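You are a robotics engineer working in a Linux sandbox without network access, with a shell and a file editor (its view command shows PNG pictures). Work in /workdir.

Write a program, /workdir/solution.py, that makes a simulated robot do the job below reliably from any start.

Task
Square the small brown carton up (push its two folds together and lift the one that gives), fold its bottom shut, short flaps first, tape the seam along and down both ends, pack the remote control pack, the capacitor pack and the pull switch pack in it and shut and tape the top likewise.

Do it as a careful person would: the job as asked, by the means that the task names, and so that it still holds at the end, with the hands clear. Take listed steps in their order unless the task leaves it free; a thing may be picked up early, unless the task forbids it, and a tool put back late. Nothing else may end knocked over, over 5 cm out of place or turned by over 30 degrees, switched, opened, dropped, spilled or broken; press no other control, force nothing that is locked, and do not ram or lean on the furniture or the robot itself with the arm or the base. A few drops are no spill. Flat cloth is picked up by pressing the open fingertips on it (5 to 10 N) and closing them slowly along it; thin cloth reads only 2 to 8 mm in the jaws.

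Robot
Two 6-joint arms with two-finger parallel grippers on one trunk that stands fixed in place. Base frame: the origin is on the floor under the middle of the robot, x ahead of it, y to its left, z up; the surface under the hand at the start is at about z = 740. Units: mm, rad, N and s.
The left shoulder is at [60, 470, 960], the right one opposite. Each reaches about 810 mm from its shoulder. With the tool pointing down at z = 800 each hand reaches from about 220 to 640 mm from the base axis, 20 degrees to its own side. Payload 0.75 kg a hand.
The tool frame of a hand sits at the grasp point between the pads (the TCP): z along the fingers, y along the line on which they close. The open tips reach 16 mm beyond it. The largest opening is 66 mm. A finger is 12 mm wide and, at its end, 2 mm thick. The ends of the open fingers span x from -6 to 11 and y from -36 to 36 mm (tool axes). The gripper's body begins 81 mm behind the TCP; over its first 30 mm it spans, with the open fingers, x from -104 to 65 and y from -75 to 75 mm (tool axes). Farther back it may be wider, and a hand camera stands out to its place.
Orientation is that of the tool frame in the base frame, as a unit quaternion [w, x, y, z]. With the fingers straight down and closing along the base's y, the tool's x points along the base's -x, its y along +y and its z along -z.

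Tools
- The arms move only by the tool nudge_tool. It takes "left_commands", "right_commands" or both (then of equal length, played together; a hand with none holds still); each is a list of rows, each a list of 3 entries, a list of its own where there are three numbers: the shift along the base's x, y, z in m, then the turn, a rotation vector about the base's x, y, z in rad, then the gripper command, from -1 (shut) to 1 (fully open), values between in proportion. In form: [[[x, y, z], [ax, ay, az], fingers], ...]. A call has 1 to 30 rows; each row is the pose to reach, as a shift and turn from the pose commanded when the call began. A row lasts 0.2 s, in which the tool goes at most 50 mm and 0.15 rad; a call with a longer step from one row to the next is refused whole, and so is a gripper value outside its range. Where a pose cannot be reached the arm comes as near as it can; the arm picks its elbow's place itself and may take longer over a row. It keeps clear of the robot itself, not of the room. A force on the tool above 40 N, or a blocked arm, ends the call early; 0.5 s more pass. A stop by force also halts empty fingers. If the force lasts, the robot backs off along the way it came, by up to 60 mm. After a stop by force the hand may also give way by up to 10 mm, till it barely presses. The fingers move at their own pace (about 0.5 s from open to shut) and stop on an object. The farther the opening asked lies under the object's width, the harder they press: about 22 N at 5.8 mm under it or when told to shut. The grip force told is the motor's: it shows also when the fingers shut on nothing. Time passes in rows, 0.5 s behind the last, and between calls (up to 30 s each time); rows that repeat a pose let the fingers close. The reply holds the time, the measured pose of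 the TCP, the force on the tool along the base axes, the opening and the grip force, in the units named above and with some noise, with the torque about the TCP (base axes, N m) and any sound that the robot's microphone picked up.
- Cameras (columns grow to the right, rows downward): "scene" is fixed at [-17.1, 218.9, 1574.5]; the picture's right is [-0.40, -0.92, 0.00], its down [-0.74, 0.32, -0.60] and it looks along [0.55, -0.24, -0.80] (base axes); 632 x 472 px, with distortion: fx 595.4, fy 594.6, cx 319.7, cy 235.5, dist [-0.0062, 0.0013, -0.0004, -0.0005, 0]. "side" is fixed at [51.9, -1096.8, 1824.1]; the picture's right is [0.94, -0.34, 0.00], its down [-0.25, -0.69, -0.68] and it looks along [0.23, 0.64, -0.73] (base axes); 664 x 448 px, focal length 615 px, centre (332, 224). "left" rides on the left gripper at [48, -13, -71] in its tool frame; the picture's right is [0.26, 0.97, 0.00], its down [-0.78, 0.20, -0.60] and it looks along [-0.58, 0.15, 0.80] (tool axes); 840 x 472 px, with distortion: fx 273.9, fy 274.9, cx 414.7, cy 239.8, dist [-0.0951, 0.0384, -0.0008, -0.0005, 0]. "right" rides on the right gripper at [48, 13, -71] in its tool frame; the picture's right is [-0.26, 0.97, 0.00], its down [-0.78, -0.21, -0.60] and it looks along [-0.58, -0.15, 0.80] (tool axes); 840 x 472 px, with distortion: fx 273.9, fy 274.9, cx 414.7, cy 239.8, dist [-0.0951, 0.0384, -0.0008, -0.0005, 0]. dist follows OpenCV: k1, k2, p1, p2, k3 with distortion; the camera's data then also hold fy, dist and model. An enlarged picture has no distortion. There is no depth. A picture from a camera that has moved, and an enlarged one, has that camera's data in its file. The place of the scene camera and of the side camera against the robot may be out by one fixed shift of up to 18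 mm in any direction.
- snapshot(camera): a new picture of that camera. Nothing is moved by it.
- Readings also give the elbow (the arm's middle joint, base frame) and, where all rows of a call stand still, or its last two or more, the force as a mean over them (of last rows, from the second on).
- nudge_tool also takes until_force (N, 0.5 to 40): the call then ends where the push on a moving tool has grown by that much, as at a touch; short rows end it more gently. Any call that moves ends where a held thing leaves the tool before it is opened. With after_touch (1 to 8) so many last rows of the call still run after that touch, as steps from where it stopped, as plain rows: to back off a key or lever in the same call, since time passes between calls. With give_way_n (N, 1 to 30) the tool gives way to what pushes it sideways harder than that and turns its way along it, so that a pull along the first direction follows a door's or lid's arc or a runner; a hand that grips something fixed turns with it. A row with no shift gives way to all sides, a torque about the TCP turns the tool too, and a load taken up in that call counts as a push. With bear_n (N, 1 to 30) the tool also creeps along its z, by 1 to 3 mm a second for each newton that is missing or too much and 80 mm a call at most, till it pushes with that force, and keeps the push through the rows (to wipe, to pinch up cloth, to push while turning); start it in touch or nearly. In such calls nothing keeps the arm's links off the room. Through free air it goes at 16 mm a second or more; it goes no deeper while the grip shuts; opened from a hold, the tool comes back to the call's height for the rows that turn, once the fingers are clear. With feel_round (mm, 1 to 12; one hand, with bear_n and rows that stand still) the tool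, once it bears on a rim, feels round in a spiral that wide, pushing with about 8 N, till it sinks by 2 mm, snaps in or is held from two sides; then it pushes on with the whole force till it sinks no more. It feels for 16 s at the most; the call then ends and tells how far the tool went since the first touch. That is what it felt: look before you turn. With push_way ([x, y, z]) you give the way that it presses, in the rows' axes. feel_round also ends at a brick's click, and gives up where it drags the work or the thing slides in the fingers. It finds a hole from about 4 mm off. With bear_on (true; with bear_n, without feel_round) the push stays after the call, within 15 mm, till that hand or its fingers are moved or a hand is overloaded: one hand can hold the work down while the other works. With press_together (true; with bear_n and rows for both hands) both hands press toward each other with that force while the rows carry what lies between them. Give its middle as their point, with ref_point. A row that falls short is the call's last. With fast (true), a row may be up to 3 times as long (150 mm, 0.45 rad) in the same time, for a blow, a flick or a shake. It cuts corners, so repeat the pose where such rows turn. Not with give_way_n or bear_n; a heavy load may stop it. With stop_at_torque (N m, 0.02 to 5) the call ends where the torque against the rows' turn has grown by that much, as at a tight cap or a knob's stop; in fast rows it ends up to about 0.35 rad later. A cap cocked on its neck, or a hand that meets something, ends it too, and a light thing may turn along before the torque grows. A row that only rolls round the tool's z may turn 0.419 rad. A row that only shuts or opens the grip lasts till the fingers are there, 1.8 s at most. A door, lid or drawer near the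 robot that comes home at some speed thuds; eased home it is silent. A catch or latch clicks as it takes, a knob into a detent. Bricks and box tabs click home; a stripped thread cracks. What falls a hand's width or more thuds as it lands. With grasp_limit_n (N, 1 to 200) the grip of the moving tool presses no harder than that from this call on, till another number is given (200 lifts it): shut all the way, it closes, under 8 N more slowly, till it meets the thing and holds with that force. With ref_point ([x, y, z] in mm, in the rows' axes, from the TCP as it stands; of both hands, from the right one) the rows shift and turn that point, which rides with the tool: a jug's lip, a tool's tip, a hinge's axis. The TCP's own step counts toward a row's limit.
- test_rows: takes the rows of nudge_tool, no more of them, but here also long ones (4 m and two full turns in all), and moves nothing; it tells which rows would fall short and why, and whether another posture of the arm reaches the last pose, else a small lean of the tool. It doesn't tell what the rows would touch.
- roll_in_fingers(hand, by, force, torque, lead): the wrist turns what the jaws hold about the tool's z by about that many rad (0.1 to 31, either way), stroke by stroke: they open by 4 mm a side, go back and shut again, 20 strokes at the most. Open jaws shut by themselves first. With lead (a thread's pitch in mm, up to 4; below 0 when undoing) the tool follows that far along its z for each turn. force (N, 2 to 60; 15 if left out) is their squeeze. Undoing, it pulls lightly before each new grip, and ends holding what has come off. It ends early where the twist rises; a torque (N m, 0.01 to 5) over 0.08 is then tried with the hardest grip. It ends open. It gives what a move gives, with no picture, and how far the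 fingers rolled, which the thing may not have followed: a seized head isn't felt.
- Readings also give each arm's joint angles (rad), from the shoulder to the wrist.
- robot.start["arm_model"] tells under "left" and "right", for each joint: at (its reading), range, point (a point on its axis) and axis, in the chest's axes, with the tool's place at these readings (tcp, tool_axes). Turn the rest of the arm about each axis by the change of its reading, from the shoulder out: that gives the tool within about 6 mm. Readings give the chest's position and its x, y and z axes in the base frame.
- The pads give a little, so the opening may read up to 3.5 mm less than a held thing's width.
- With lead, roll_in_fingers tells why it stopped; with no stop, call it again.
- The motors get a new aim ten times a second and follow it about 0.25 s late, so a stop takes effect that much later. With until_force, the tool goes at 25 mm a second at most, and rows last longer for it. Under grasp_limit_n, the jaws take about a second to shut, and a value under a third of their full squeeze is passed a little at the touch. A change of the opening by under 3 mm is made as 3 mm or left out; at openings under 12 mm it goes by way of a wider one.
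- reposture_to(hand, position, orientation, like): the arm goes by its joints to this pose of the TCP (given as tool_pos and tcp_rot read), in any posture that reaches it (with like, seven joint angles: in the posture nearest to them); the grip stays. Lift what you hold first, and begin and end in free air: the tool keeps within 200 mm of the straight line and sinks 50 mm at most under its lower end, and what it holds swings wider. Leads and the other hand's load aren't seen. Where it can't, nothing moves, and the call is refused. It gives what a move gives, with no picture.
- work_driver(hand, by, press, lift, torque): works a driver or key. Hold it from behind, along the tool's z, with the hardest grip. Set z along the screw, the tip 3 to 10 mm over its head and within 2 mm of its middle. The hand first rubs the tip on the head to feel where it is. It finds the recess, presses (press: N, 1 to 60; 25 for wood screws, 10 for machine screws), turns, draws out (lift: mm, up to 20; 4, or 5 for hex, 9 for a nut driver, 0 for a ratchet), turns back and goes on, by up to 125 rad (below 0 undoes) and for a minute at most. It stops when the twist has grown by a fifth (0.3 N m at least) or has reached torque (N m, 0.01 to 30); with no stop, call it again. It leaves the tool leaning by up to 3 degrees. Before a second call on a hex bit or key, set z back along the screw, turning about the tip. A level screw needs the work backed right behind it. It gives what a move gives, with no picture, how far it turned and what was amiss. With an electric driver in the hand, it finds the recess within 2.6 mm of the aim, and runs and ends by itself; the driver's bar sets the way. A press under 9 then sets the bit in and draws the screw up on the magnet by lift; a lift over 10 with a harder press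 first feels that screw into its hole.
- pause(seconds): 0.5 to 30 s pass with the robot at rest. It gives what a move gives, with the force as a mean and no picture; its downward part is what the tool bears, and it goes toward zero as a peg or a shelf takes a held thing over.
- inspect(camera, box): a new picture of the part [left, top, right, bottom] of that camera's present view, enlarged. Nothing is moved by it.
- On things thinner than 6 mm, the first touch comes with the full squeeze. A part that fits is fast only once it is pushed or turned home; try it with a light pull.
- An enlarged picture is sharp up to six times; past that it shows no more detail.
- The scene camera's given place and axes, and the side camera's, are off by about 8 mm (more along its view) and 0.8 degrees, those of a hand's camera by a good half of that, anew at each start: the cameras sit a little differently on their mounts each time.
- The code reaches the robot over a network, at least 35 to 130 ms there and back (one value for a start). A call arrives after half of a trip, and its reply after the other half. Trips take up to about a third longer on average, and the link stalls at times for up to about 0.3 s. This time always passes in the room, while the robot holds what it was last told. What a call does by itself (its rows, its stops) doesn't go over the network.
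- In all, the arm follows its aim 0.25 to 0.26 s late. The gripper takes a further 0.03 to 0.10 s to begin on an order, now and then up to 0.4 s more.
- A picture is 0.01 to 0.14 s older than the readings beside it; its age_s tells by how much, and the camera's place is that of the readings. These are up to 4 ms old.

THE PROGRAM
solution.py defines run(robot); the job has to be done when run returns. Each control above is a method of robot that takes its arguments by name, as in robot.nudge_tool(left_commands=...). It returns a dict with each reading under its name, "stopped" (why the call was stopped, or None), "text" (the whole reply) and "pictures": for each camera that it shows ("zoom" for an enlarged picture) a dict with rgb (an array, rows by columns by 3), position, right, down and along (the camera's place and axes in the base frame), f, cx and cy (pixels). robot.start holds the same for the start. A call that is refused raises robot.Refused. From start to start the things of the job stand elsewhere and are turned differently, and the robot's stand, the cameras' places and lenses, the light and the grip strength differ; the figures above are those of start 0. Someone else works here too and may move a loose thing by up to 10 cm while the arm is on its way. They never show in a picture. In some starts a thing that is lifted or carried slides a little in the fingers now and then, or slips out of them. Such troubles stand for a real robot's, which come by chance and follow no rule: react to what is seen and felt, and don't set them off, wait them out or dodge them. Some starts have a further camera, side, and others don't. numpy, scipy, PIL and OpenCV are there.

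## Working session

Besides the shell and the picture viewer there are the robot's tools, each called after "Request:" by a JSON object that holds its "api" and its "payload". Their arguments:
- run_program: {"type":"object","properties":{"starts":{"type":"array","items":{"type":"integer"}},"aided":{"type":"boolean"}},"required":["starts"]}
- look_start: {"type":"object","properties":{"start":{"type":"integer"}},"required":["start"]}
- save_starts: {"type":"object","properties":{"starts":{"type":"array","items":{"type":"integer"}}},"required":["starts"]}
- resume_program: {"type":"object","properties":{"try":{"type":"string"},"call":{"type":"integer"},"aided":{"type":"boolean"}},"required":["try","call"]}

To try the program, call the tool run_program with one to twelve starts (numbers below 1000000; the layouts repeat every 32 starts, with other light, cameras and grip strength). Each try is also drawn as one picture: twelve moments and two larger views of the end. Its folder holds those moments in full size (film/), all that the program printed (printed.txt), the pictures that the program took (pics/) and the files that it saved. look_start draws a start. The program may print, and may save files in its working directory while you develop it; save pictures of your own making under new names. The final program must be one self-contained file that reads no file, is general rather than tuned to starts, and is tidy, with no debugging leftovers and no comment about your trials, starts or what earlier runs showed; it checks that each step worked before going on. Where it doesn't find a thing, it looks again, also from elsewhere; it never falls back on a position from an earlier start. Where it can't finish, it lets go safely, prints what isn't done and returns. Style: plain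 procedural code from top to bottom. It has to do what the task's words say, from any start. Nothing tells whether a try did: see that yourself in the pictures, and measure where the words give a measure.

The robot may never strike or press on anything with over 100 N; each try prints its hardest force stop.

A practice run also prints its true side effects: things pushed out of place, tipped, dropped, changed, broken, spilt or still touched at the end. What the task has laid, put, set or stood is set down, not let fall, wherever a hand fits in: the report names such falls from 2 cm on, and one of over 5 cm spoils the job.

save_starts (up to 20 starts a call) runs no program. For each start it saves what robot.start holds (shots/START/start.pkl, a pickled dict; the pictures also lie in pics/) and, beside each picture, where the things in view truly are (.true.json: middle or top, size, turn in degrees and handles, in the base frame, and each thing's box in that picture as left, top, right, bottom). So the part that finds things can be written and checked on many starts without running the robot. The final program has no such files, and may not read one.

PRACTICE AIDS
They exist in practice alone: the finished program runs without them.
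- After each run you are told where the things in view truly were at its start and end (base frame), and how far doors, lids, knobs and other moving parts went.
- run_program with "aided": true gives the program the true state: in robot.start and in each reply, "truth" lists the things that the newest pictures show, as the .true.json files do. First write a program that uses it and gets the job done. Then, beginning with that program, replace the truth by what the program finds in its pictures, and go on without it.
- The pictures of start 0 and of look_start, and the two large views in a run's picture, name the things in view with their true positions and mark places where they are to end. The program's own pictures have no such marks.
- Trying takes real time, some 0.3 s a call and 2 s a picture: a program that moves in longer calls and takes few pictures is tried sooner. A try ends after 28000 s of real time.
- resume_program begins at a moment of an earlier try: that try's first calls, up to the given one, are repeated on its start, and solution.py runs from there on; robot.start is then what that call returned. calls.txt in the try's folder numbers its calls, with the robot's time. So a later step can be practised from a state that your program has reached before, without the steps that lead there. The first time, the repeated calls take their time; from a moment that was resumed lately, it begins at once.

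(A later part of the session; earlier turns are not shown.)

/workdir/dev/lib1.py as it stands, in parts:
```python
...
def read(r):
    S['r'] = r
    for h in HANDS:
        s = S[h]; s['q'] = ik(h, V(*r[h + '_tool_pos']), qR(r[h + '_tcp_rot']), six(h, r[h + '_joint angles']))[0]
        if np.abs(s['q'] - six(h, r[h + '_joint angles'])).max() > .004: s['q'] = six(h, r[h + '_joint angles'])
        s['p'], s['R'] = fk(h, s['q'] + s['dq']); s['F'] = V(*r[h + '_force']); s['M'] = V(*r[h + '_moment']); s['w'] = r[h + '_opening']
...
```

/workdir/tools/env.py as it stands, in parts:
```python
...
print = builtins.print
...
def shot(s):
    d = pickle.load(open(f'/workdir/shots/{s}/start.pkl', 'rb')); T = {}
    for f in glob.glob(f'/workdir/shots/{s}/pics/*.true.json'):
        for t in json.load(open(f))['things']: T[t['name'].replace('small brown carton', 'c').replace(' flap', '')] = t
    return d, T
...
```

```bash
cd /workdir; cat runs/024_start2?/log.txt
```

```text
(22, 11, 3) z0 743.3 zl 752.3 zr 744.9 -> 764.0 30 [2, 2, 2, 2, 2, 2, 2] [-1.  7.  5.] [-0. -7. -4.]
(22, 7, 3) z0 743.5 zl 751.1 zr 745.8 -> 773.6 30 [2, 2, 2, 2, 2, 2, 2] [-0.  1. -2.] [ 2.  0. -3.]
(22, 26, 8) z0 744.9 zl 754.0 zr 749.1 -> 770.6 30 [2, 2, 2, 2, 2, 2, 2] [-1.  6.  3.] [-0. -6. -5.]
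(18, 11, 3) z0 744.8 zl 753.8 zr 746.9 -> 772.5 30 [2, 2, 2, 2, 2, 2, 2] [ 1.  1. -1.] [ 0.  0. -3.]
(18, 26, 8) z0 744.8 zl 751.8 zr 750.6 -> 778.2 30 [2, 2, 2, 2, 2, 2, 2] [ 0.  0. -2.] [ 0.  0. -4.]
   TEXT ['stopped in row 1 (left hand): the arm was blocked (hand on something outside); the commanded pose is now the measured one']
(15, 11, 3) z0 739.8 zl 741.2 zr 744.5 -> 759.1 30 [2, 2, 2, 2, 2, 2, 2] [ 1.  0. -1.] [ 2.  2. -1.]
(15, 26, 8) z0 740.2 zl 740.9 zr 749.2 -> 762.6 15 [2, 7] [-1. 16. -1.] [  3. -12.  -4.]
(25, 11, 3) z0 740.5 zl 741.5 zr 745.1 -> 756.4 12 [5] [-2. 11.  1.] [ 0. -9. -4.]
(25, 26, 8) z0 740.5 zl 741.3 zr 748.7 -> 761.0 12 [6] [-3. 10. -1.] [ 1. -6. -5.]
(12, 26, 8) z0 744.7 zl 753.6 zr 749.0 -> 770.9 30 [2, 2, 2, 2, 2, 2, 2] [1. 7. 4.] [-0. -7. -5.]
(20, 32, 8) z0 744.5 zl 753.6 zr 749.6 -> 772.9 30 [2, 2, 2, 2, 2, 2, 2] [2. 6. 5.] [-2. -9. -5.]
(20, 26, 6) z0 744.7 zl 752.9 zr 748.1 -> 768.5 30 [2, 2, 2, 2, 2, 2, 2] [2. 4. 0.] [ 0. -5. -6.]
(20, 26, 10) z0 744.7 zl 750.3 zr 753.1 -> 781.2 30 [2, 2, 2, 2, 2, 2, 2] [-3.  0.  1.] [-1.  0. -4.]
(22, 11, 3) z0 741.7 zl 742.6 zr 744.5 -> 756.5 12 [5] [-4. 10.  1.] [ 1. -8. -4.]
(22, 7, 3) z0 741.7 zl 742.6 zr 745.2 -> 756.5 15 [2, 6] [-6. 16.  0.] [  0. -13.  -4.]
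(22, 26, 8) z0 741.7 zl 750.4 zr 749.8 -> 775.0 30 [2, 2, 2, 2, 2, 2, 2] [ 0. -1. -2.] [ 1. -0. -5.]
(18, 11, 3) z0 741.6 zl 743.1 zr 744.3 -> 756.6 15 [4, 6] [-5. 16. -1.] [  1. -14.  -4.]
(18, 26, 8) z0 741.5 zl 750.4 zr 749.8 -> 774.7 30 [2, 2, 2, 2, 2, 2, 2] [ 1. -0. -4.] [-0.  0. -4.]
(15, 11, 3) z0 741.1 zl 742.5 zr 745.6 -> 757.0 15 [4, 6] [-3. 15. -1.] [  2. -14.  -4.]
(15, 26, 8) z0 741.0 zl 752.7 zr 749.8 -> 773.9 30 [2, 2, 2, 2, 2, 2, 2] [ 0.  1. -4.] [ 1.  0. -4.]
(25, 11, 3) z0 741.9 zl 742.0 zr 745.3 -> 755.3 12 [6] [-3. 12. -1.] [ 4. -9. -5.]
(25, 26, 8) z0 742.2 zl 752.3 zr 752.1 -> 772.2 30 [2, 2, 2, 2, 2, 2, 2] [ 0.  1. -4.] [ 1.  0. -2.]
(12, 26, 8) z0 741.0 zl 754.8 zr 751.3 -> 772.7 30 [2, 2, 2, 2, 2, 2, 2] [-0. -0. -4.] [ 1.  0. -4.]
(20, 32, 8) z0 741.2 zl 754.2 zr 750.3 -> 773.4 30 [2, 2, 2, 2, 2, 2, 2] [ 1. -0. -3.] [ 1.  0. -3.]
(20, 26, 6) z0 741.3 zl 742.1 zr 748.0 -> 759.2 12 [6] [-6. 12. -1.] [ 9. -9. -4.]
(20, 26, 10) z0 741.7 zl 753.9 zr 753.8 -> 774.5 30 [2, 2, 2, 2, 2, 2, 2] [ 0. -1. -3.] [-0.  0. -3.]
```

```bash
cd /workdir; ls; ls dev tools runs; cat dev/lib0.py dev/kin.py dev/cam.py
```

```text
__pycache__
dev
pics
runs
shots
solution.py
start0
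tools
view
dev:
cam.py
e1.py
e10.py
e2.py
e3.py
e3b.py
e4.py
e5.py
e6.py
e7.py
e8.py
e9.py
kin.py
lib0.py
lib1.py
sysid.py

runs:
003_start4
004_start4
005_start4
006_start4
007_start4
008_start4
009_start24
009_start25
010_start24
011_start24
012_start24
013_start24
013_start25
013_start26
014_start24
015_start24
016_start24
017_start24
018_start24
019_start24
020_start24
021_start24
021_start25
022_start24
023_start24
024_start24
024_start25

tools:
env.py
last.sh
mk.sh
mont.py
summ.py
import time, builtins
import numpy as np
import cv2
from scipy.spatial.transform import Rotation as Rot

LOG = open('log.txt', 'w')
def print(*a, **k):
    builtins.print(*a, file=LOG, flush=True)
HANDS = ('left', 'right')
S = {}
def V(*a): return np.array(a, float)
def unit(v):
    v = np.asarray(v, float); return v / np.linalg.norm(v)
def rv(v): return Rot.from_rotvec(np.asarray(v, float)).as_matrix()
def logr(R): return Rot.from_matrix(R).as_rotvec()
def rz(d): return rv([0, 0, np.radians(d)])
def ry(d): return rv([0, np.radians(d), 0])
def rx(d): return rv([np.radians(d), 0, 0])
def qR(q): return Rot.from_quat([q[1], q[2], q[3], q[0]]).as_matrix()
def Rq(R):
    x, y, z, w = Rot.from_matrix(R).as_quat(); return [float(w), float(x), float(y), float(z)]
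def frame(z, y):
    z = unit(z); y = np.asarray(y, float); y = unit(y - z * (y @ z))
    return np.column_stack([np.cross(y, z), y, z])
DOWN = frame([0, 0, -1], [0, 1, 0])
def f1(v): return np.round(np.asarray(v, float), 1).tolist()

def take(r):
    if 'truth' in r:
        for t in r['truth']: S['T'][t['name'].replace('small brown carton', 'c').replace(' flap', '')] = t
        S['seen'] = [t['name'].replace('small brown carton', 'c').replace(' flap', '') for t in r['truth']]
    if 'left_tool_pos' in r:
        S['r'] = r
        for h in HANDS:
            S[h]['p'] = np.array(r[h + '_tool_pos']); S[h]['R'] = qR(r[h + '_tcp_rot'])
            S[h]['F'] = np.array(r[h + '_force']); S[h]['w'] = r[h + '_opening']; S[h]['q'] = np.array(r[h + '_joint angles'])
    return r
def init(robot, cmd=None):
    S['robot'] = robot; S['T'] = {}; S['n'] = 0; S['t0'] = time.time()
    for h in HANDS: S[h] = {}
    take(robot.start)
    for h in HANDS:
        S[h]['cp'] = S[h]['p'].copy(); S[h]['cR'] = S[h]['R'].copy(); S[h]['g'] = 1.0 if S[h]['w'] > 60 else -1.0
    if cmd:
        for h in HANDS:
            S[h]['cp'] = V(*cmd[h][0]); S[h]['cR'] = qR(cmd[h][1]); S[h]['g'] = cmd[h][2]
def mark(name=''):
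    print('MARK', name, 'call', S['n'], {h: (np.round(S[h]['cp'], 2).tolist(), np.round(Rq(S[h]['cR']), 5).tolist(), S[h]['g']) for h in HANDS})
def call(name, **k):
    r = getattr(S['robot'], name)(**k); S['n'] += 1
    return take(r)
def play(rows, **k):
    """rows: dict hand -> list of (p, R, g)."""
    n = len(next(iter(rows.values())))
    for i in range(0, n, 30):
        a = {}
        for h, rr in rows.items():
            a[h + '_commands'] = [[((p - S[h]['cp']) / 1000).tolist(), logr(R @ S[h]['cR'].T).tolist(), float(g)] for p, R, g in rr[i:i + 30]]
        r = call('nudge_tool', **a, **k)
        for h, rr in rows.items():
            p, R, g = rr[i:i + 30][-1]; S[h]['cp'], S[h]['cR'], S[h]['g'] = p.copy(), R.copy(), g
        extra = [l for l in r['text'].split('\n') if not l.startswith(('left_', 'right_', 'chest', 'clock', 'left joints', 'right joints'))]
        if extra: print('   TEXT', str(extra)[:260])
        if r['stopped']:
            for h in rows: S[h]['cp'], S[h]['cR'] = S[h]['p'].copy(), S[h]['R'].copy()
            return r
    return r
def path(**k):
    """path(left=[(p,R,g),...], right=[...], step=mm per row)"""
    step = k.pop('step', 35); astep = k.pop('astep', 0.12); hold = k.pop('hold', 0)
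    way = {h: k.pop(h) for h in HANDS if h in k}
    cur = {h: (S[h]['cp'], S[h]['cR'], S[h]['g']) for h in way}
    rows = {h: [] for h in way}
    for i in range(len(next(iter(way.values())))):
        tg = {h: tuple(c if w is None else w for c, w in zip(cur[h], way[h][i])) for h in way}
        tg = {h: (np.asarray(t[0], float), t[1], t[2]) for h, t in tg.items()}
        n = max(1, *[int(np.ceil(max(np.linalg.norm(tg[h][0] - cur[h][0]) / step, np.linalg.norm(logr(tg[h][1] @ cur[h][1].T)) / astep) - 1e-6)) for h in way])
        for h in way:
            d = logr(tg[h][1] @ cur[h][1].T)
            for j in range(1, n + 1):
                rows[h].append((cur[h][0] + (tg[h][0] - cur[h][0]) * j / n, rv(d * j / n) @ cur[h][1], tg[h][2]))
        cur = tg
    for h in way: rows[h] += [rows[h][-1]] * hold
    return play(rows, **k)
def go(h, p=None, R=None, g=None, **k): return path(**{h: [(p, R, g)]}, **k)
def by(h, d, **k): return go(h, S[h]['cp'] + V(*d), **k)
def settle(h, p, R=None, n=2, **k):
    for i in range(n):
        e = np.asarray(p) - S[h]['p']
        Rn = None if R is None else R @ S[h]['R'].T @ S[h]['cR']
        if np.linalg.norm(e) < 1.5: break
        go(h, S[h]['cp'] + e, Rn, **k)
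def snap(c): return call('snapshot', camera=c)['pictures'][c]
def zoom(c, box): return call('inspect', camera=c, box=[int(b) for b in box])['pictures']['zoom']
def proj(cam, P):
    d = np.asarray(P, float) - cam['position']
    return V(cam['cx'] + cam['f'] * (d @ cam['right']) / (d @ cam['along']), cam['cy'] + cam['f'] * (d @ cam['down']) / (d @ cam['along']))
def look(c, P, size=300):
    cam = S['cams'][c]; u = proj(cam, P); s = size / 2 * cam['f'] / ((np.asarray(P) - cam['position']) @ cam['along'])
    H, W = cam['rgb'].shape[:2]
    return zoom(c, [max(0, u[0] - s * 1.33), max(0, u[1] - s), min(W, u[0] + s * 1.33), min(H, u[1] + s)])
def cams():
    S['cams'] = {c: (S['robot'].start['pictures'][c] if c in S['robot'].start.get('pictures', {}) and c in ('scene', 'side') else snap(c)) for c in ('scene', 'side')}
def st(tag='', hands=HANDS):
    print(f"[{S['n']}] t={S['r']['clock']:.0f} rt={time.time()-S['t0']:.0f} {tag}", *[f"{h[0].upper()} p{f1(S[h]['p'])} e{f1(S[h]['p']-S[h]['cp'])} a{f1(np.degrees(logr(S[h]['R']@S[h]['cR'].T)))} F{f1(S[h]['F'])} w{S[h]['w']}" for h in hands])
def tr():
    T = S['T']; o = []
    for n in S.get('show', ('c',)):
        if n in T: o.append(f"{n}{'' if n in S['seen'] else '?'} {[int(x) for x in T[n]['centre']]} y{T[n]['yaw']:.0f} t{T[n]['tilt']:.0f}")
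    for n in ('c right wall', 'c left wall', 'c back wall', 'c left bottom', 'c right bottom', 'c front bottom', 'c back bottom', 'c left top', 'c right top', 'c front top', 'c back top'):
        if n in T: o.append(''.join(w[0] for w in n.split()[1:]).upper() + f"{'' if n in S['seen'] else '?'}={T[n]['now']:.0f}")
    print('      ', ' '.join(o))
SHOULDER = {'left': V(60, 470, 960), 'right': V(60, -470, 960)}
MIRROR = {'left': V(-1, 1, 1, -1, 1, -1), 'right': V(1, 1, 1, 1, 1, 1)}
UPPER, BEND, FORE, WRIST = 305.9, 0.196, 300.0, 199.7
QLO, QHI = V(-3.054, -1.815, 0.035, -3.054, -1.832, -3.054), V(3.054, 1.221, 3.106, 3.054, 2.199, 3.054)
def six(h, q): return np.asarray(q)[[0, 1, 3, 4, 5, 6]] * MIRROR[h]
def Rz(a):
    c, s = np.cos(a), np.sin(a); return np.array([[c, -s, 0], [s, c, 0], [0, 0, 1.0]])
def Ry(a):
    c, s = np.cos(a), np.sin(a); return np.array([[c, 0, s], [0, 1.0, 0], [-s, 0, c]])
def fk(h, a, full=False):
    R1 = Rz(a[0]); s = SHOULDER[h]
    e = s + R1 @ Ry(a[1] + BEND)[:, 2] * UPPER
    R3 = R1 @ Ry(a[1] + a[2]); w = e + R3[:, 2] * FORE
    R4 = R3 @ Rz(a[3]); R = R4 @ Ry(a[4]) @ Rz(a[5]); p = w + R[:, 2] * WRIST
    if not full: return p, R
    axes = np.array([V(0, 0, 1), R1[:, 1], R1[:, 1], R3[:, 2], R4[:, 1], R[:, 2]]); pts = np.array([s, s, e, w, w, w])
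    return p, R, np.vstack([np.cross(axes, p - pts).T, axes.T]), pts
def ik(h, p, R, near):
    d = p - R[:, 2] * WRIST - SHOULDER[h]; D = np.linalg.norm(d)
    c = (D * D - UPPER ** 2 - FORE ** 2) / (2 * UPPER * FORE)
    el = np.arccos(np.clip(c, -1, 1))
    up = np.arctan2(np.hypot(d[0], d[1]), d[2]) - np.arctan2(FORE * np.sin(el), UPPER + FORE * np.cos(el))
    a1, a2, a3 = np.arctan2(d[1], d[0]), up - BEND, el + BEND
    M = (Rz(a1) @ Ry(a2 + a3)).T @ R
    best = None
    for sg in (1, -1):
        a = V(a1, a2, a3, np.arctan2(sg * M[1, 2], sg * M[0, 2]), sg * np.arccos(np.clip(M[2, 2], -1, 1)), np.arctan2(sg * M[2, 1], -sg * M[2, 0]))
        a[[3, 5]] = near[[3, 5]] + (a[[3, 5]] - near[[3, 5]] + np.pi) % (2 * np.pi) - np.pi
        if best is None or np.abs(a - near).sum() < np.abs(best - near).sum(): best = a
    return best, D
def project(cam, P):
    d = np.asarray(P, float) - cam['position']
    z = np.maximum(d @ cam['along'], 1.0); x, y = d @ cam['right'] / z, d @ cam['down'] / z
    if 'dist' in cam:
        k1, k2, p1, p2, _ = cam['dist']; r2 = np.minimum(x * x + y * y, 4.5); s = 1 + k1 * r2 + k2 * r2 * r2
        x, y = x * s + 2 * p1 * x * y + p2 * (r2 + 2 * x * x), y * s + p1 * (r2 + 2 * y * y) + 2 * p2 * x * y
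    return np.stack([cam['cx'] + cam['f'] * x, cam['cy'] + cam.get('fy', cam['f']) * y], -1)
def moved(cam, dp, dR, about):
    c = dict(cam); c['position'] = about + dR @ (cam['position'] - about) + dp
    for k in ('right', 'down', 'along'): c[k] = dR @ cam[k]
    return c
def sample(img, uv):
    uv = np.asarray(uv, np.float32); sh = uv.shape[:-1]; uv = uv.reshape(-1, 2); n = len(uv)
    pad = -n % 512; uv = np.vstack([uv, np.zeros((pad, 2), np.float32)]).reshape(-1, 512, 2)
    o = cv2.remap(img, uv[..., 0], uv[..., 1], cv2.INTER_LINEAR, borderMode=cv2.BORDER_REPLICATE)
    return o.reshape((-1,) + img.shape[2:])[:n].reshape(sh + img.shape[2:])
def ortho(cam, x0, x1, y0, y1, z, res=1.0):
    X, Y = np.meshgrid(np.arange(x1, x0, -res), np.arange(y1, y0, -res), indexing='ij')
    return sample(cam['rgb'], project(cam, np.stack([X, Y, np.full_like(X, z)], -1)))
```

```bash
cd /workdir; cat dev/lib1.py; echo ------; cat dev/e9.py; echo -----; cat tools/env.py; cat tools/mk.sh tools/last.sh tools/mont.py
```

```text
DEAD = V(.0024, .0117, .0096, .0038, .0043, .0034)
def sag(h, a):
    p, R, J, pts = fk(h, a, True); lever = lambda d: np.cross(d, V(0, 0, -1e-6)) @ J[3:]
    return lever(pts[2] - pts[0]) * V(0, 23, 0, 0, 0, 0) + lever(pts[3] - pts) .diagonal() * V(0, 30.4, 28, 0, 0, 0) + lever(p - pts[3]) * V(0, 13.6, 12.5, 38, 18.3, 0)
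KP = V(80, 280, 270, 70, 140, 10)
CAL = {24: dict(left=np.radians([0.66, -0.04, 0.23, -1.24, -0.19, -2.05]), right=np.radians([-0.8, -0.47, 0.72, 1.87, -0.85, -0.7])),
       25: dict(left=np.radians([-1.59, 0.45, -0.71, 3.54, -0.46, -2.19]), right=np.radians([-0.11, 0.71, -0.85, -0.31, 1.27, 0.74]))}
X, Y, Z = V(1, 0, 0), V(0, 1, 0), V(0, 0, 1)
def tilt(d, deg, roll=0):
    """points down and along d; roll 0: jaws across d, big camera on the d side"""
    z = np.cos(np.radians(deg)) * V(0, 0, -1) + np.sin(np.radians(deg)) * unit(d)
    return frame(z, np.cross(Z, d)) @ rz(roll)
def az(deg): return rz(deg) @ X
def call(name, **k):
    r = getattr(S['robot'], name)(**k); S['n'] += 1
    if 'truth' in r:
        for t in r['truth']: S['T'][t['name'].replace('small brown carton', 'c').replace(' flap', '')] = t
        S['seen'] = [t['name'].replace('small brown carton', 'c').replace(' flap', '') for t in r['truth']]
    if 'left_tool_pos' in r: read(r)
    return r
def read(r):
    S['r'] = r
    for h in HANDS:
        s = S[h]; s['q'] = ik(h, V(*r[h + '_tool_pos']), qR(r[h + '_tcp_rot']), six(h, r[h + '_joint angles']))[0]
        if np.abs(s['q'] - six(h, r[h + '_joint angles'])).max() > .004: s['q'] = six(h, r[h + '_joint angles'])
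        s['p'], s['R'] = fk(h, s['q'] + s['dq']); s['F'] = V(*r[h + '_force']); s['M'] = V(*r[h + '_moment']); s['w'] = r[h + '_opening']
def init(robot, cal=None, resume=None):
    S.update(robot=robot, T={}, n=0, t0=time.time(), log=[])
    if resume:
        import pickle
        S.update(pickle.load(open(resume, 'rb')))
        if 'left_tool_pos' in robot.start: read(robot.start)
        return
    for t in robot.start['truth']: S['T'][t['name'].replace('small brown carton', 'c').replace(' flap', '')] = t
    S['seen'] = list(S['T'])
    for h in HANDS: S[h] = dict(dq=CAL[cal][h] if cal else np.zeros(6), g=1.0, play=np.zeros(6), bias=np.zeros(6), push=np.zeros(3))
    read(robot.start); cams()
    for h in HANDS: sync(h)
def mark(name):
    import pickle
    pickle.dump({k: S[k] for k in S if k not in ('robot', 't0', 'log')}, open(f'{name}.pkl', 'wb')); pickle.dump(S['log'], open('log.pkl', 'wb'))
    print('MARK', name, 'call', S['n'])
def play(rows, **k):
    """rows: hand -> list of (true joint angles, grip, push force)."""
    n = len(next(iter(rows.values()))); i = 0
    while i < n:
        args = {}; end = {}; m = min(30, n - i)
        for h, rr in rows.items():
            s = S[h]; p0, R0 = s['cmd']; a0, pl = s['a'] + fk(h, s['a'], True)[2][:3].T @ s['push'] / 1000 / KP, s['play']; out = []; last = s['cmd']
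            for a, g, F in rr[i:i + m]:
                a1 = a + fk(h, a, True)[2][:3].T @ F / 1000 / KP
                pl = np.clip(pl + 4 * (a1 - a0), -DEAD, DEAD); a0 = a1
                ac = a1 - s['dq'] - sag(h, a) + pl + s['bias']
                p, R = fk(h, ac); d = p - last[0]; w = logr(R @ last[1].T); f = 3 if k.get('fast') else 1
                p = last[0] + d * min(1, 49.5 * f / (np.linalg.norm(d) + 1e-9)); R = rv(w * min(1, .148 * f / (np.linalg.norm(w) + 1e-9))) @ last[1]; last = (p, R)
                out.append([((p - p0) / 1000).tolist(), logr(R @ R0.T).tolist(), float(g)])
            args[h + '_commands'] = out; end[h] = dict(cmd=last, a=a, play=pl, g=g, push=F, ac=ac)
        r = call('nudge_tool', **args, **k); i += m
        for h in rows:
            S[h].update(end[h]); S[h]['cp'], S[h]['cR'] = fk(h, S[h]['a'])
            S['log'].append(dict(h=h, stop=r['stopped'], **{k: S[h][k] for k in ('q', 'ac', 'a', 'dq', 'play', 'bias', 'F', 'M', 'push')}))
        extra = [l for l in r['text'].split('\n') if not l.startswith(('left_', 'right_', 'chest', 'clock', 'left joints', 'right joints', 'stops so far'))]
        if extra: print('   TEXT', str(extra)[:260])
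        if r['stopped']:
            for h in rows: sync(h)
            return r
    return r
def sync(h):
    s = S[h]; q = s['q']; s['cmd'] = fk(h, q - sag(h, q)); s['a'] = q + s['dq']; s['cp'], s['cR'] = fk(h, s['a'])
    s.update(play=np.zeros(6), bias=np.zeros(6), push=np.zeros(3))
    call('reposture_to', hand=h, position=s['cmd'][0].tolist(), orientation=Rq(s['cmd'][1]), like=list(S['r'][h + '_joint angles']))
def check(h, a, D):
    if D > 604 or np.any(a < QLO) or np.any(a > QHI): print('   LIMIT', h, np.round(a, 2), round(D))
def path(step=30, astep=.11, hold=0, joint=False, **k):
    """path(left=[(p, R, g[, push]), ...], right=[...]); None keeps the value"""
    way = {h: k.pop(h) for h in HANDS if h in k}
    cur = {h: (S[h]['cp'], S[h]['cR'], S[h]['g'], S[h]['push']) for h in way}; a = {h: S[h]['a'] for h in way}
    rows = {h: [] for h in way}
    for i in range(len(next(iter(way.values())))):
        tg = {h: tuple(c if w is None else w for c, w in zip(cur[h], tuple(way[h][i]) + (None,) * 3)) for h in way}
        n = max(1, *[int(np.ceil(max(np.linalg.norm(tg[h][0] - cur[h][0]) / step, np.linalg.norm(logr(tg[h][1] @ cur[h][1].T)) / astep) - 1e-6)) for h in way])
        if joint:
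            b = {h: ik_free(h, tg[h][0], tg[h][1], a[h]) for h in way}
            for h in way:
                ps = [fk(h, a[h] + (b[h] - a[h]) * t) for t in np.linspace(0, 1, 11)]
                n = max(n, *[int(np.ceil(10 * max(np.linalg.norm(u[0] - v[0]) / step, np.linalg.norm(logr(u[1] @ v[1].T)) / astep))) for u, v in zip(ps, ps[1:])])
        for h in way:
            d = logr(tg[h][1] @ cur[h][1].T); a0 = a[h]
            for j in range(1, n + 1):
                if joint: a[h] = a0 + (b[h] - a0) * j / n
                else:
                    a[h], D = ik(h, cur[h][0] + (tg[h][0] - cur[h][0]) * j / n, rv(d * j / n) @ cur[h][1], a[h])
                    if j == n: check(h, a[h], D)
                rows[h].append((a[h], tg[h][2], cur[h][3] + (tg[h][3] - cur[h][3]) * j / n))
        cur = tg
    for h in way: rows[h] += [rows[h][-1]] * hold
    return play(rows, **k)
def ik_free(h, p, R, near):
    a, D = ik(h, p, R, near); c = []
    for b in (a, a + V(0, 0, 0, np.pi, -2 * a[4], np.pi)):
        b = b.copy(); b[[3, 5]] = (b[[3, 5]] + np.pi) % (2 * np.pi) - np.pi
        c.append((np.abs(b - near).sum() + 100 * (np.any(b < QLO + .05) or np.any(b > QHI - .05)) + 3 * max(0, abs(b[3]) - 1.6), b))
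    a = min(c, key=lambda t: t[0])[1]; check(h, a, D)
    return a
def go(h, p=None, R=None, g=None, push=None, **k): return path(**{h: [(p, R, g, push)]}, **k)
def by(h, d, **k): return go(h, S[h]['cp'] + V(*d), **k)
def trim(*hs, n=1):
    for i in range(n):
        todo = [h for h in hs if np.linalg.norm(S[h]['p'] - S[h]['cp']) > 1.5]
        if not todo: return
        for h in todo:
            s = S[h]; e = s['a'] - s['dq'] - s['q']
            s['play'] = np.where(np.abs(e) > .002, np.sign(e) * DEAD * np.where(e * s['play'] > 0, 1, .7), s['play']); s['bias'] = s['bias'] + e * .7
        play({h: [(S[h]['a'], S[h]['g'], S[h]['push'])] for h in todo})
def st(tag='', hands=HANDS):
    print(f"[{S['n']}] t={S['r']['clock']:.0f} {tag}", *[f"{h[0].upper()} p{f1(S[h]['p'])} e{f1(S[h]['p']-S[h]['cp'])} F{np.round(S[h]['F']).astype(int).tolist()} w{S[h]['w']:.0f}" for h in hands])
def true_cam(h, cam):
    p, R = fk(h, S[h]['q']); c = moved(cam, S[h]['p'] - p, S[h]['R'] @ R.T, p); return c
def aim(h, P, d, up, dist):
    """pose that puts the hand camera dist from P, looking along d, picture's top toward up"""
    sg = 1 if h == 'right' else -1
    al, dn = unit(V(-.58, -.15 * sg, .80)), unit(V(-.78, -.21 * sg, -.60))
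    R = frame(d, -np.asarray(up, float)) @ frame(al, dn).T
    return P - unit(d) * dist - R @ V(48, 13 * sg, -71), R
sind = lambda d: np.sin(np.radians(d)); cosd = lambda d: np.cos(np.radians(d))
FRONT = V(-5.5, 0, 16); O = Z * 0
def corner(h): return S[h]['p'] + S[h]['R'] @ FRONT
------
def run(robot):
    init(robot, 24); T = S['T']
    c = V(*T['c']['centre']); u = rz(T['c']['yaw']) @ X; c[2] = 740
    A = c - u*110; C = c + u*260
    def L(P, t, F):
        R = tilt(u, t); return (P + Z*11*sind(t) - R @ FRONT, R, -1, F)
    def Rr(P, F, t=11):
        R = tilt(-u, t); return (P - R @ FRONT, R, -1, F)
    path(left=[L(A-u*8+Z*60,22,O)], right=[Rr(C+u*10+Z*60,O)], joint=True)
    path(left=[L(A-u*6+Z*10,22,O), L(A-u*6-Z*2,22,O)], right=[Rr(C+u*10+Z*12,O), Rr(C+u*10+Z*4,O)], step=8); trim('right'); st('down')
    A = A - u*6; C = C - u*6; A[2] = corner('left')[2] - 11*sind(22); print(A)
    path(right=[Rr(C+Z*3-u*6,-u*4)], step=5); st()
    path(left=[L(A-Z*2,22,u*f-Z*f*.15) for f in (0,8,16,22)], right=[Rr(C+Z*3-u*2,-u*f) for f in (8,14,20,24)], step=4, hold=1); st(); tr()
    def pose(th, rho, F, t):
        B = C - u*150*(cosd(min(th-rho, 85)) + np.interp(th,[0,32,85],[0,.152,0]) if th>32 else 1); a = B - u*220*cosd(rho) + Z*220*sind(rho); cc = B + 150*(u*cosd(th-rho) + Z*sind(th-rho))
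        d = unit(cc-a); dz = min(10, th/4)
        return L(a + Z*np.interp(th,[20,45],[-1.5,3]) - u*3*sind(th-rho), t, u*F*(d@u) + Z*F*d[2]*(rho>0)), Rr(cc - Z*dz + u*3*sind(th-rho), -d*F, np.interp(th,[10,60],[11,4]))
    def step(th, rho, F, t):
        l, r = pose(th, rho, F, t); path(left=[l], right=[r], step=10)
        D = np.linalg.norm(corner('left')-corner('right'))
        st((int(th), int(rho), round(D))); tr()
        if th > 15 and T['c right wall']['now'] < 4: raise SystemExit
    for th, F in ((6,23),(12,21),(20,17),(32,14),(45,11),(58,9),(72,8),(85,7)): step(th, 0, F, 22+max(0,th-48)*.78)
    look('scene', c+Z*60+u*120, 450); mark('a')
    for top in (20, 35, 50):
        for rho in np.arange(5, top+1, 15): step(85+rho, rho, 6, 51)
        if top == 50: look('scene', c+Z*60+u*120, 450)
        l, r = pose(85+top/2, top/2, 3, 51); l2, r2 = pose(85, 0, 0, 51); path(left=[l, l2], right=[r, r2], step=10); st('back'); tr()
        if top > 20:
            by('right', u*60, step=10); st('off'); tr()
            path(left=[l2], right=[r2], step=10)
    mark('b')
-----
import os, sys, pickle, builtins
os.chdir('/tmp')
exec(open('/workdir/dev/lib0.py').read()); exec(open('/workdir/dev/kin.py').read()); exec(open('/workdir/dev/cam.py').read())
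os.chdir('/workdir')
print = builtins.print
np.set_printoptions(precision=2, suppress=True, linewidth=200)
import json, glob
def loadpic(f):
    c = json.load(open(f[:-4] + '.json')); c = {k: (np.array(v, float) if isinstance(v, list) else v) for k, v in c.items()}
    c['rgb'] = cv2.imread(f)[:, :, ::-1].copy(); return c
def shot(s):
    d = pickle.load(open(f'/workdir/shots/{s}/start.pkl', 'rb')); T = {}
    for f in glob.glob(f'/workdir/shots/{s}/pics/*.true.json'):
        for t in json.load(open(f))['things']: T[t['name'].replace('small brown carton', 'c').replace(' flap', '')] = t
    return d, T
def show(im, name='a'): cv2.imwrite(f'/workdir/view/{name}.png', np.ascontiguousarray(im[:, :, ::-1] if im.ndim == 3 else im))
#!/bin/bash
cd /workdir; cat dev/lib0.py dev/kin.py dev/cam.py dev/lib1.py "$@" > solution.py; python3 -m py_compile solution.py && echo ok
#!/bin/bash
cd /workdir; R=$(ls -d runs/* | sort -t/ -k2 -n | tail -1); echo $R; cat $R/log.txt | cut -c1-330; cat $R/printed.txt | tail -15
import sys, cv2, numpy as np
out=sys.argv[1]; cols=int(sys.argv[2]); w=int(sys.argv[3]); fs=sys.argv[4:]
ims=[]
for f in fs:
    im=cv2.imread(f); h=int(im.shape[0]*w/im.shape[1]); im=cv2.resize(im,(w,h),interpolation=cv2.INTER_AREA if w<im.shape[1] else cv2.INTER_CUBIC)
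    cv2.putText(im,f.split('/')[-1][:-4],(4,16),0,0.5,(0,255,255),1); ims.append(im)
H=max(i.shape[0] for i in ims)
ims=[np.vstack([i,np.zeros((H-i.shape[0],w,3),np.uint8)]) for i in ims]
while len(ims)%cols: ims.append(np.zeros_like(ims[0]))
cv2.imwrite(out,np.vstack([np.hstack(ims[i:i+cols]) for i in range(0,len(ims),cols)]))
```

View /workdir/start0/pics/000_scene.png

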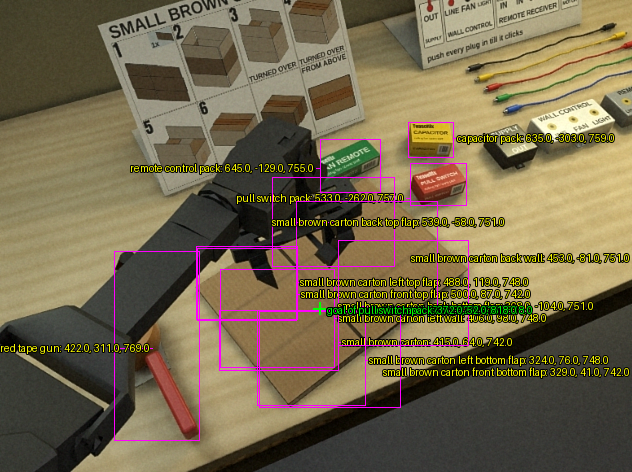

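```bash
cd /workdir; ls shots/24/pics; python3 - <<'E'
exec(open('tools/env.py').read())
d,T=shot(24)
for k,t in T.items(): print(k,{a:b for a,b in t.items() if a not in('name','box')})
E
cat dev/e8.py; cat dev/e10.py; ls runs/024_start24 runs/024_start24/film
```

```text
000_left.json
000_left.png
000_left.true.json
000_right.json
000_right.png
000_right.true.json
000_scene.json
000_scene.png
000_scene.true.json
000_side.json
000_side.png
000_side.true.json
c {'centre': [378.0, 115.0, 742.0], 'size': [220.0, 101.0, 4.0], 'yaw': -90.0, 'tilt': 0, 'foot_top_z': [740.0, 743.0]}
remote control pack {'centre': [573.0, -40.0, 755.0], 'size': [125.0, 50.0, 30.0], 'yaw': -91.0, 'tilt': 0, 'foot_top_z': [740.0, 770.0]}
c inside {'top': [333.0, 115.0, 818.0], 'size': [208.0, 138.0], 'yaw': -90.0}
capacitor pack {'centre': [573.0, -215.0, 759.0], 'size': [75.0, 52.0, 38.0], 'yaw': -88.0, 'tilt': 0, 'foot_top_z': [740.0, 778.0]}
pull switch pack {'centre': [483.0, -225.0, 757.0], 'size': [85.0, 46.0, 34.0], 'yaw': -91.0, 'tilt': 0, 'foot_top_z': [740.0, 774.0]}
c left bottom {'centre': [293.0, 150.0, 748.0], 'handles': [[263.0, 126.0, 749.0]], 'moves': 'turns', 'axis': [0.0, -1.0, 0.03], 'pivot': [331.0, 150.0, 748.0], 'now': 0.0, 'shut_open': [90.0, 0.0]}
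c left wall {'centre': [378.0, 150.0, 748.0], 'moves': 'turns', 'axis': [-1.0, 0.0, 0.0], 'pivot': [378.0, 75.0, 749.0], 'now': 2.0, 'shut_open': [90.0, 0.0]}
c front bottom {'centre': [289.0, 115.0, 742.0], 'handles': [[259.0, 151.0, 742.0]], 'moves': 'turns', 'axis': [0.0, 1.0, 0.0], 'pivot': [327.0, 115.0, 742.0], 'now': 0.0, 'shut_open': [90.0, 0.0]}
c back bottom {'centre': [289.0, -35.0, 751.0], 'handles': [[259.0, -71.0, 751.0]], 'moves': 'turns', 'axis': [0.0, -1.0, 0.0], 'pivot': [327.0, -35.0, 751.0], 'now': 0.0, 'shut_open': [90.0, 0.0]}
c right bottom {'centre': [293.0, -70.0, 744.0], 'handles': [[263.0, -46.0, 744.0]], 'moves': 'turns', 'axis': [0.0, 1.0, -0.03], 'pivot': [331.0, -70.0, 744.0], 'now': -0.0, 'shut_open': [90.0, 0.0]}
c back wall {'centre': [378.0, -35.0, 751.0], 'moves': 'turns', 'axis': [-1.0, 0.0, 0.0], 'pivot': [378.0, -145.0, 749.0], 'now': 178.0, 'shut_open': [90.0, 0.0]}
c left top {'centre': [463.0, 150.0, 748.0], 'handles': [[493.0, 150.0, 748.0]], 'moves': 'turns', 'axis': [0.0, 1.0, -0.03], 'pivot': [425.0, 150.0, 748.0], 'now': 0.0, 'shut_open': [90.0, 0.0]}
c right wall {'centre': [378.0, -70.0, 744.0], 'moves': 'turns', 'axis': [-1.0, 0.0, 0.0], 'pivot': [378.0, 5.0, 743.0], 'now': 2.0, 'shut_open': [90.0, 0.0]}
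c front top {'centre': [467.0, 115.0, 742.0], 'handles': [[497.0, 115.0, 742.0]], 'moves': 'turns', 'axis': [0.0, -1.0, 0.0], 'pivot': [429.0, 115.0, 742.0], 'now': 0.0, 'shut_open': [90.0, 0.0]}
c back top {'centre': [467.0, -35.0, 751.0], 'handles': [[497.0, -35.0, 751.0]], 'moves': 'turns', 'axis': [0.0, 1.0, 0.0], 'pivot': [429.0, -35.0, 751.0], 'now': 0.0, 'shut_open': [90.0, 0.0]}
c right top {'centre': [463.0, -70.0, 744.0], 'handles': [[493.0, -70.0, 744.0]], 'moves': 'turns', 'axis': [0.0, -1.0, 0.03], 'pivot': [425.0, -70.0, 744.0], 'now': -0.0, 'shut_open': [90.0, 0.0]}
def run(robot):
    cal = 24 if abs(robot.start['left_tool_pos'][0]-327) < 4 else 25
    init(robot, cal); T = S['T']; first = True
    for tl, trr, zr in ((22,11,3), (22,7,3), (22,26,8), (18,11,3), (18,26,8), (15,11,3), (15,26,8), (25,11,3), (25,26,8), (12,26,8), (20,32,8), (20,26,6), (20,26,10)):
        c = V(*T['c']['centre']); u = rz(T['c']['yaw']) @ X; c[2] = 740
        A = c - u*110; C = c + u*260
        def L(P, F): R = tilt(u, tl); return (P + Z*11*sind(tl) - R @ FRONT, R, -1, F)
        def Rr(P, F): R = tilt(-u, trr); return (P - R @ FRONT, R, -1, F)
        if first: path(left=[L(A-u*8+Z*60,O)], right=[Rr(C+u*10+Z*60,O)], joint=True); first = False
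        sh = max(0, A[1] - 215)
        path(left=[L(A-u*8+Z*14,O), L(A-u*8+Z*3,O), L(A+u*sh+Z*3,O), L(A+u*(sh-6)+Z*3,O), L(A+u*(sh-6)-Z*2,O)], right=[Rr(C+u*(10+sh)+Z*16,O)]*4+[Rr(C+u*(10+sh)+Z*zr,O)], step=8)
        c = V(*T['c']['centre']); u = rz(T['c']['yaw']) @ X; c[2] = 740
        A = corner('left'); z0 = A[2] - 11*sind(tl); A[2] = z0; C = A + u*366 + (C-A-u*(u@(C-A))); C[2] = 740
        path(right=[Rr(C+Z*zr,-u*3)], step=5)
        zc = corner('right')[2]; pl, pr = S['left']['cp'], S['right']['cp']
        path(left=[(None,None,None,u*f) for f in (2,10,10)], right=[(pr+Z*z,None,None,-u*f) for f,z in ((8,0),(12,0),(12,14))], step=4)
        o = []
        for F in (12,15,18,21,24,27,30):
            if F > 12: path(left=[(None,None,None,u*(F-2))], right=[(None,None,None,-u*F)])
            o.append(round(T['c right wall']['now']))
            if o[-1] > 4: break
        print((tl, trr, zr), 'z0 %.1f zl %.1f zr %.1f -> %.1f' % (z0, corner('left')[2]-11*sind(tl), zc, corner('right')[2]), F, o, np.round(S['left']['F']), np.round(S['right']['F']))
        path(left=[(None,None,None,u*8), (None,None,None,O), L(A-u*8+Z*10,O)], right=[Rr(C+Z*(zr+6),-u*8), Rr(C+Z*(zr+4),O), Rr(C+u*14+Z*12,O)], step=6)
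sind = lambda d: np.sin(np.radians(d)); cosd = lambda d: np.cos(np.radians(d))
FRONT = V(-5.5, 0, 16)
def corner(h): return S[h]['p'] + S[h]['R'] @ FRONT
def run(robot):
    init(robot, 24); T = S['T']
    c = V(*T['c']['centre']); u = rz(T['c']['yaw']) @ X; c[2] = 740
    A = c - u*110; C = c + u*260
    def L(P, t, F):
        R = tilt(u, t); return (P + Z*11*sind(t) - R @ FRONT, R, -1, F)
    def Rr(P, F):
        R = tilt(-u, 8); return (P - R @ FRONT, R, -1, F)
    O = Z*0
    path(left=[L(A-u*8+Z*60,19,O)], right=[Rr(C+u*10+Z*60,O)], joint=True)
    path(left=[L(A-u*6+Z*10,19,O), L(A-u*6-Z*2,19,O)], right=[Rr(C+u*10+Z*12,O), Rr(C+u*10+Z*4,O)], step=8); trim('right'); st('down')
    A = A - u*6; C = C - u*6; A[2] = corner('left')[2] - 11*sind(19); print(A)
    path(left=[L(A-Z*2,19,O), L(A-Z*2,19,u*16)], right=[Rr(C+Z*4,-u*2), Rr(C+Z*4,-u*16)], step=4, hold=1); st(); tr()
    mark('a'); look('side', corner('right'), 60)
    for k in range(5):
        by('right', Z*5, step=5); st(); tr(); look('side', corner('right'), 60)
runs/024_start24:
calls.txt
film
film.png
log.txt
pics
printed.txt
solution.py

runs/024_start24/film:
00_0s.png
01_13s.png
02_32s.png
03_47s.png
04_63s.png
05_80s.png
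06_100s.png
07_112s.png
08_126s.png
09_143s.png
10_168s.png
11_187s.png
```

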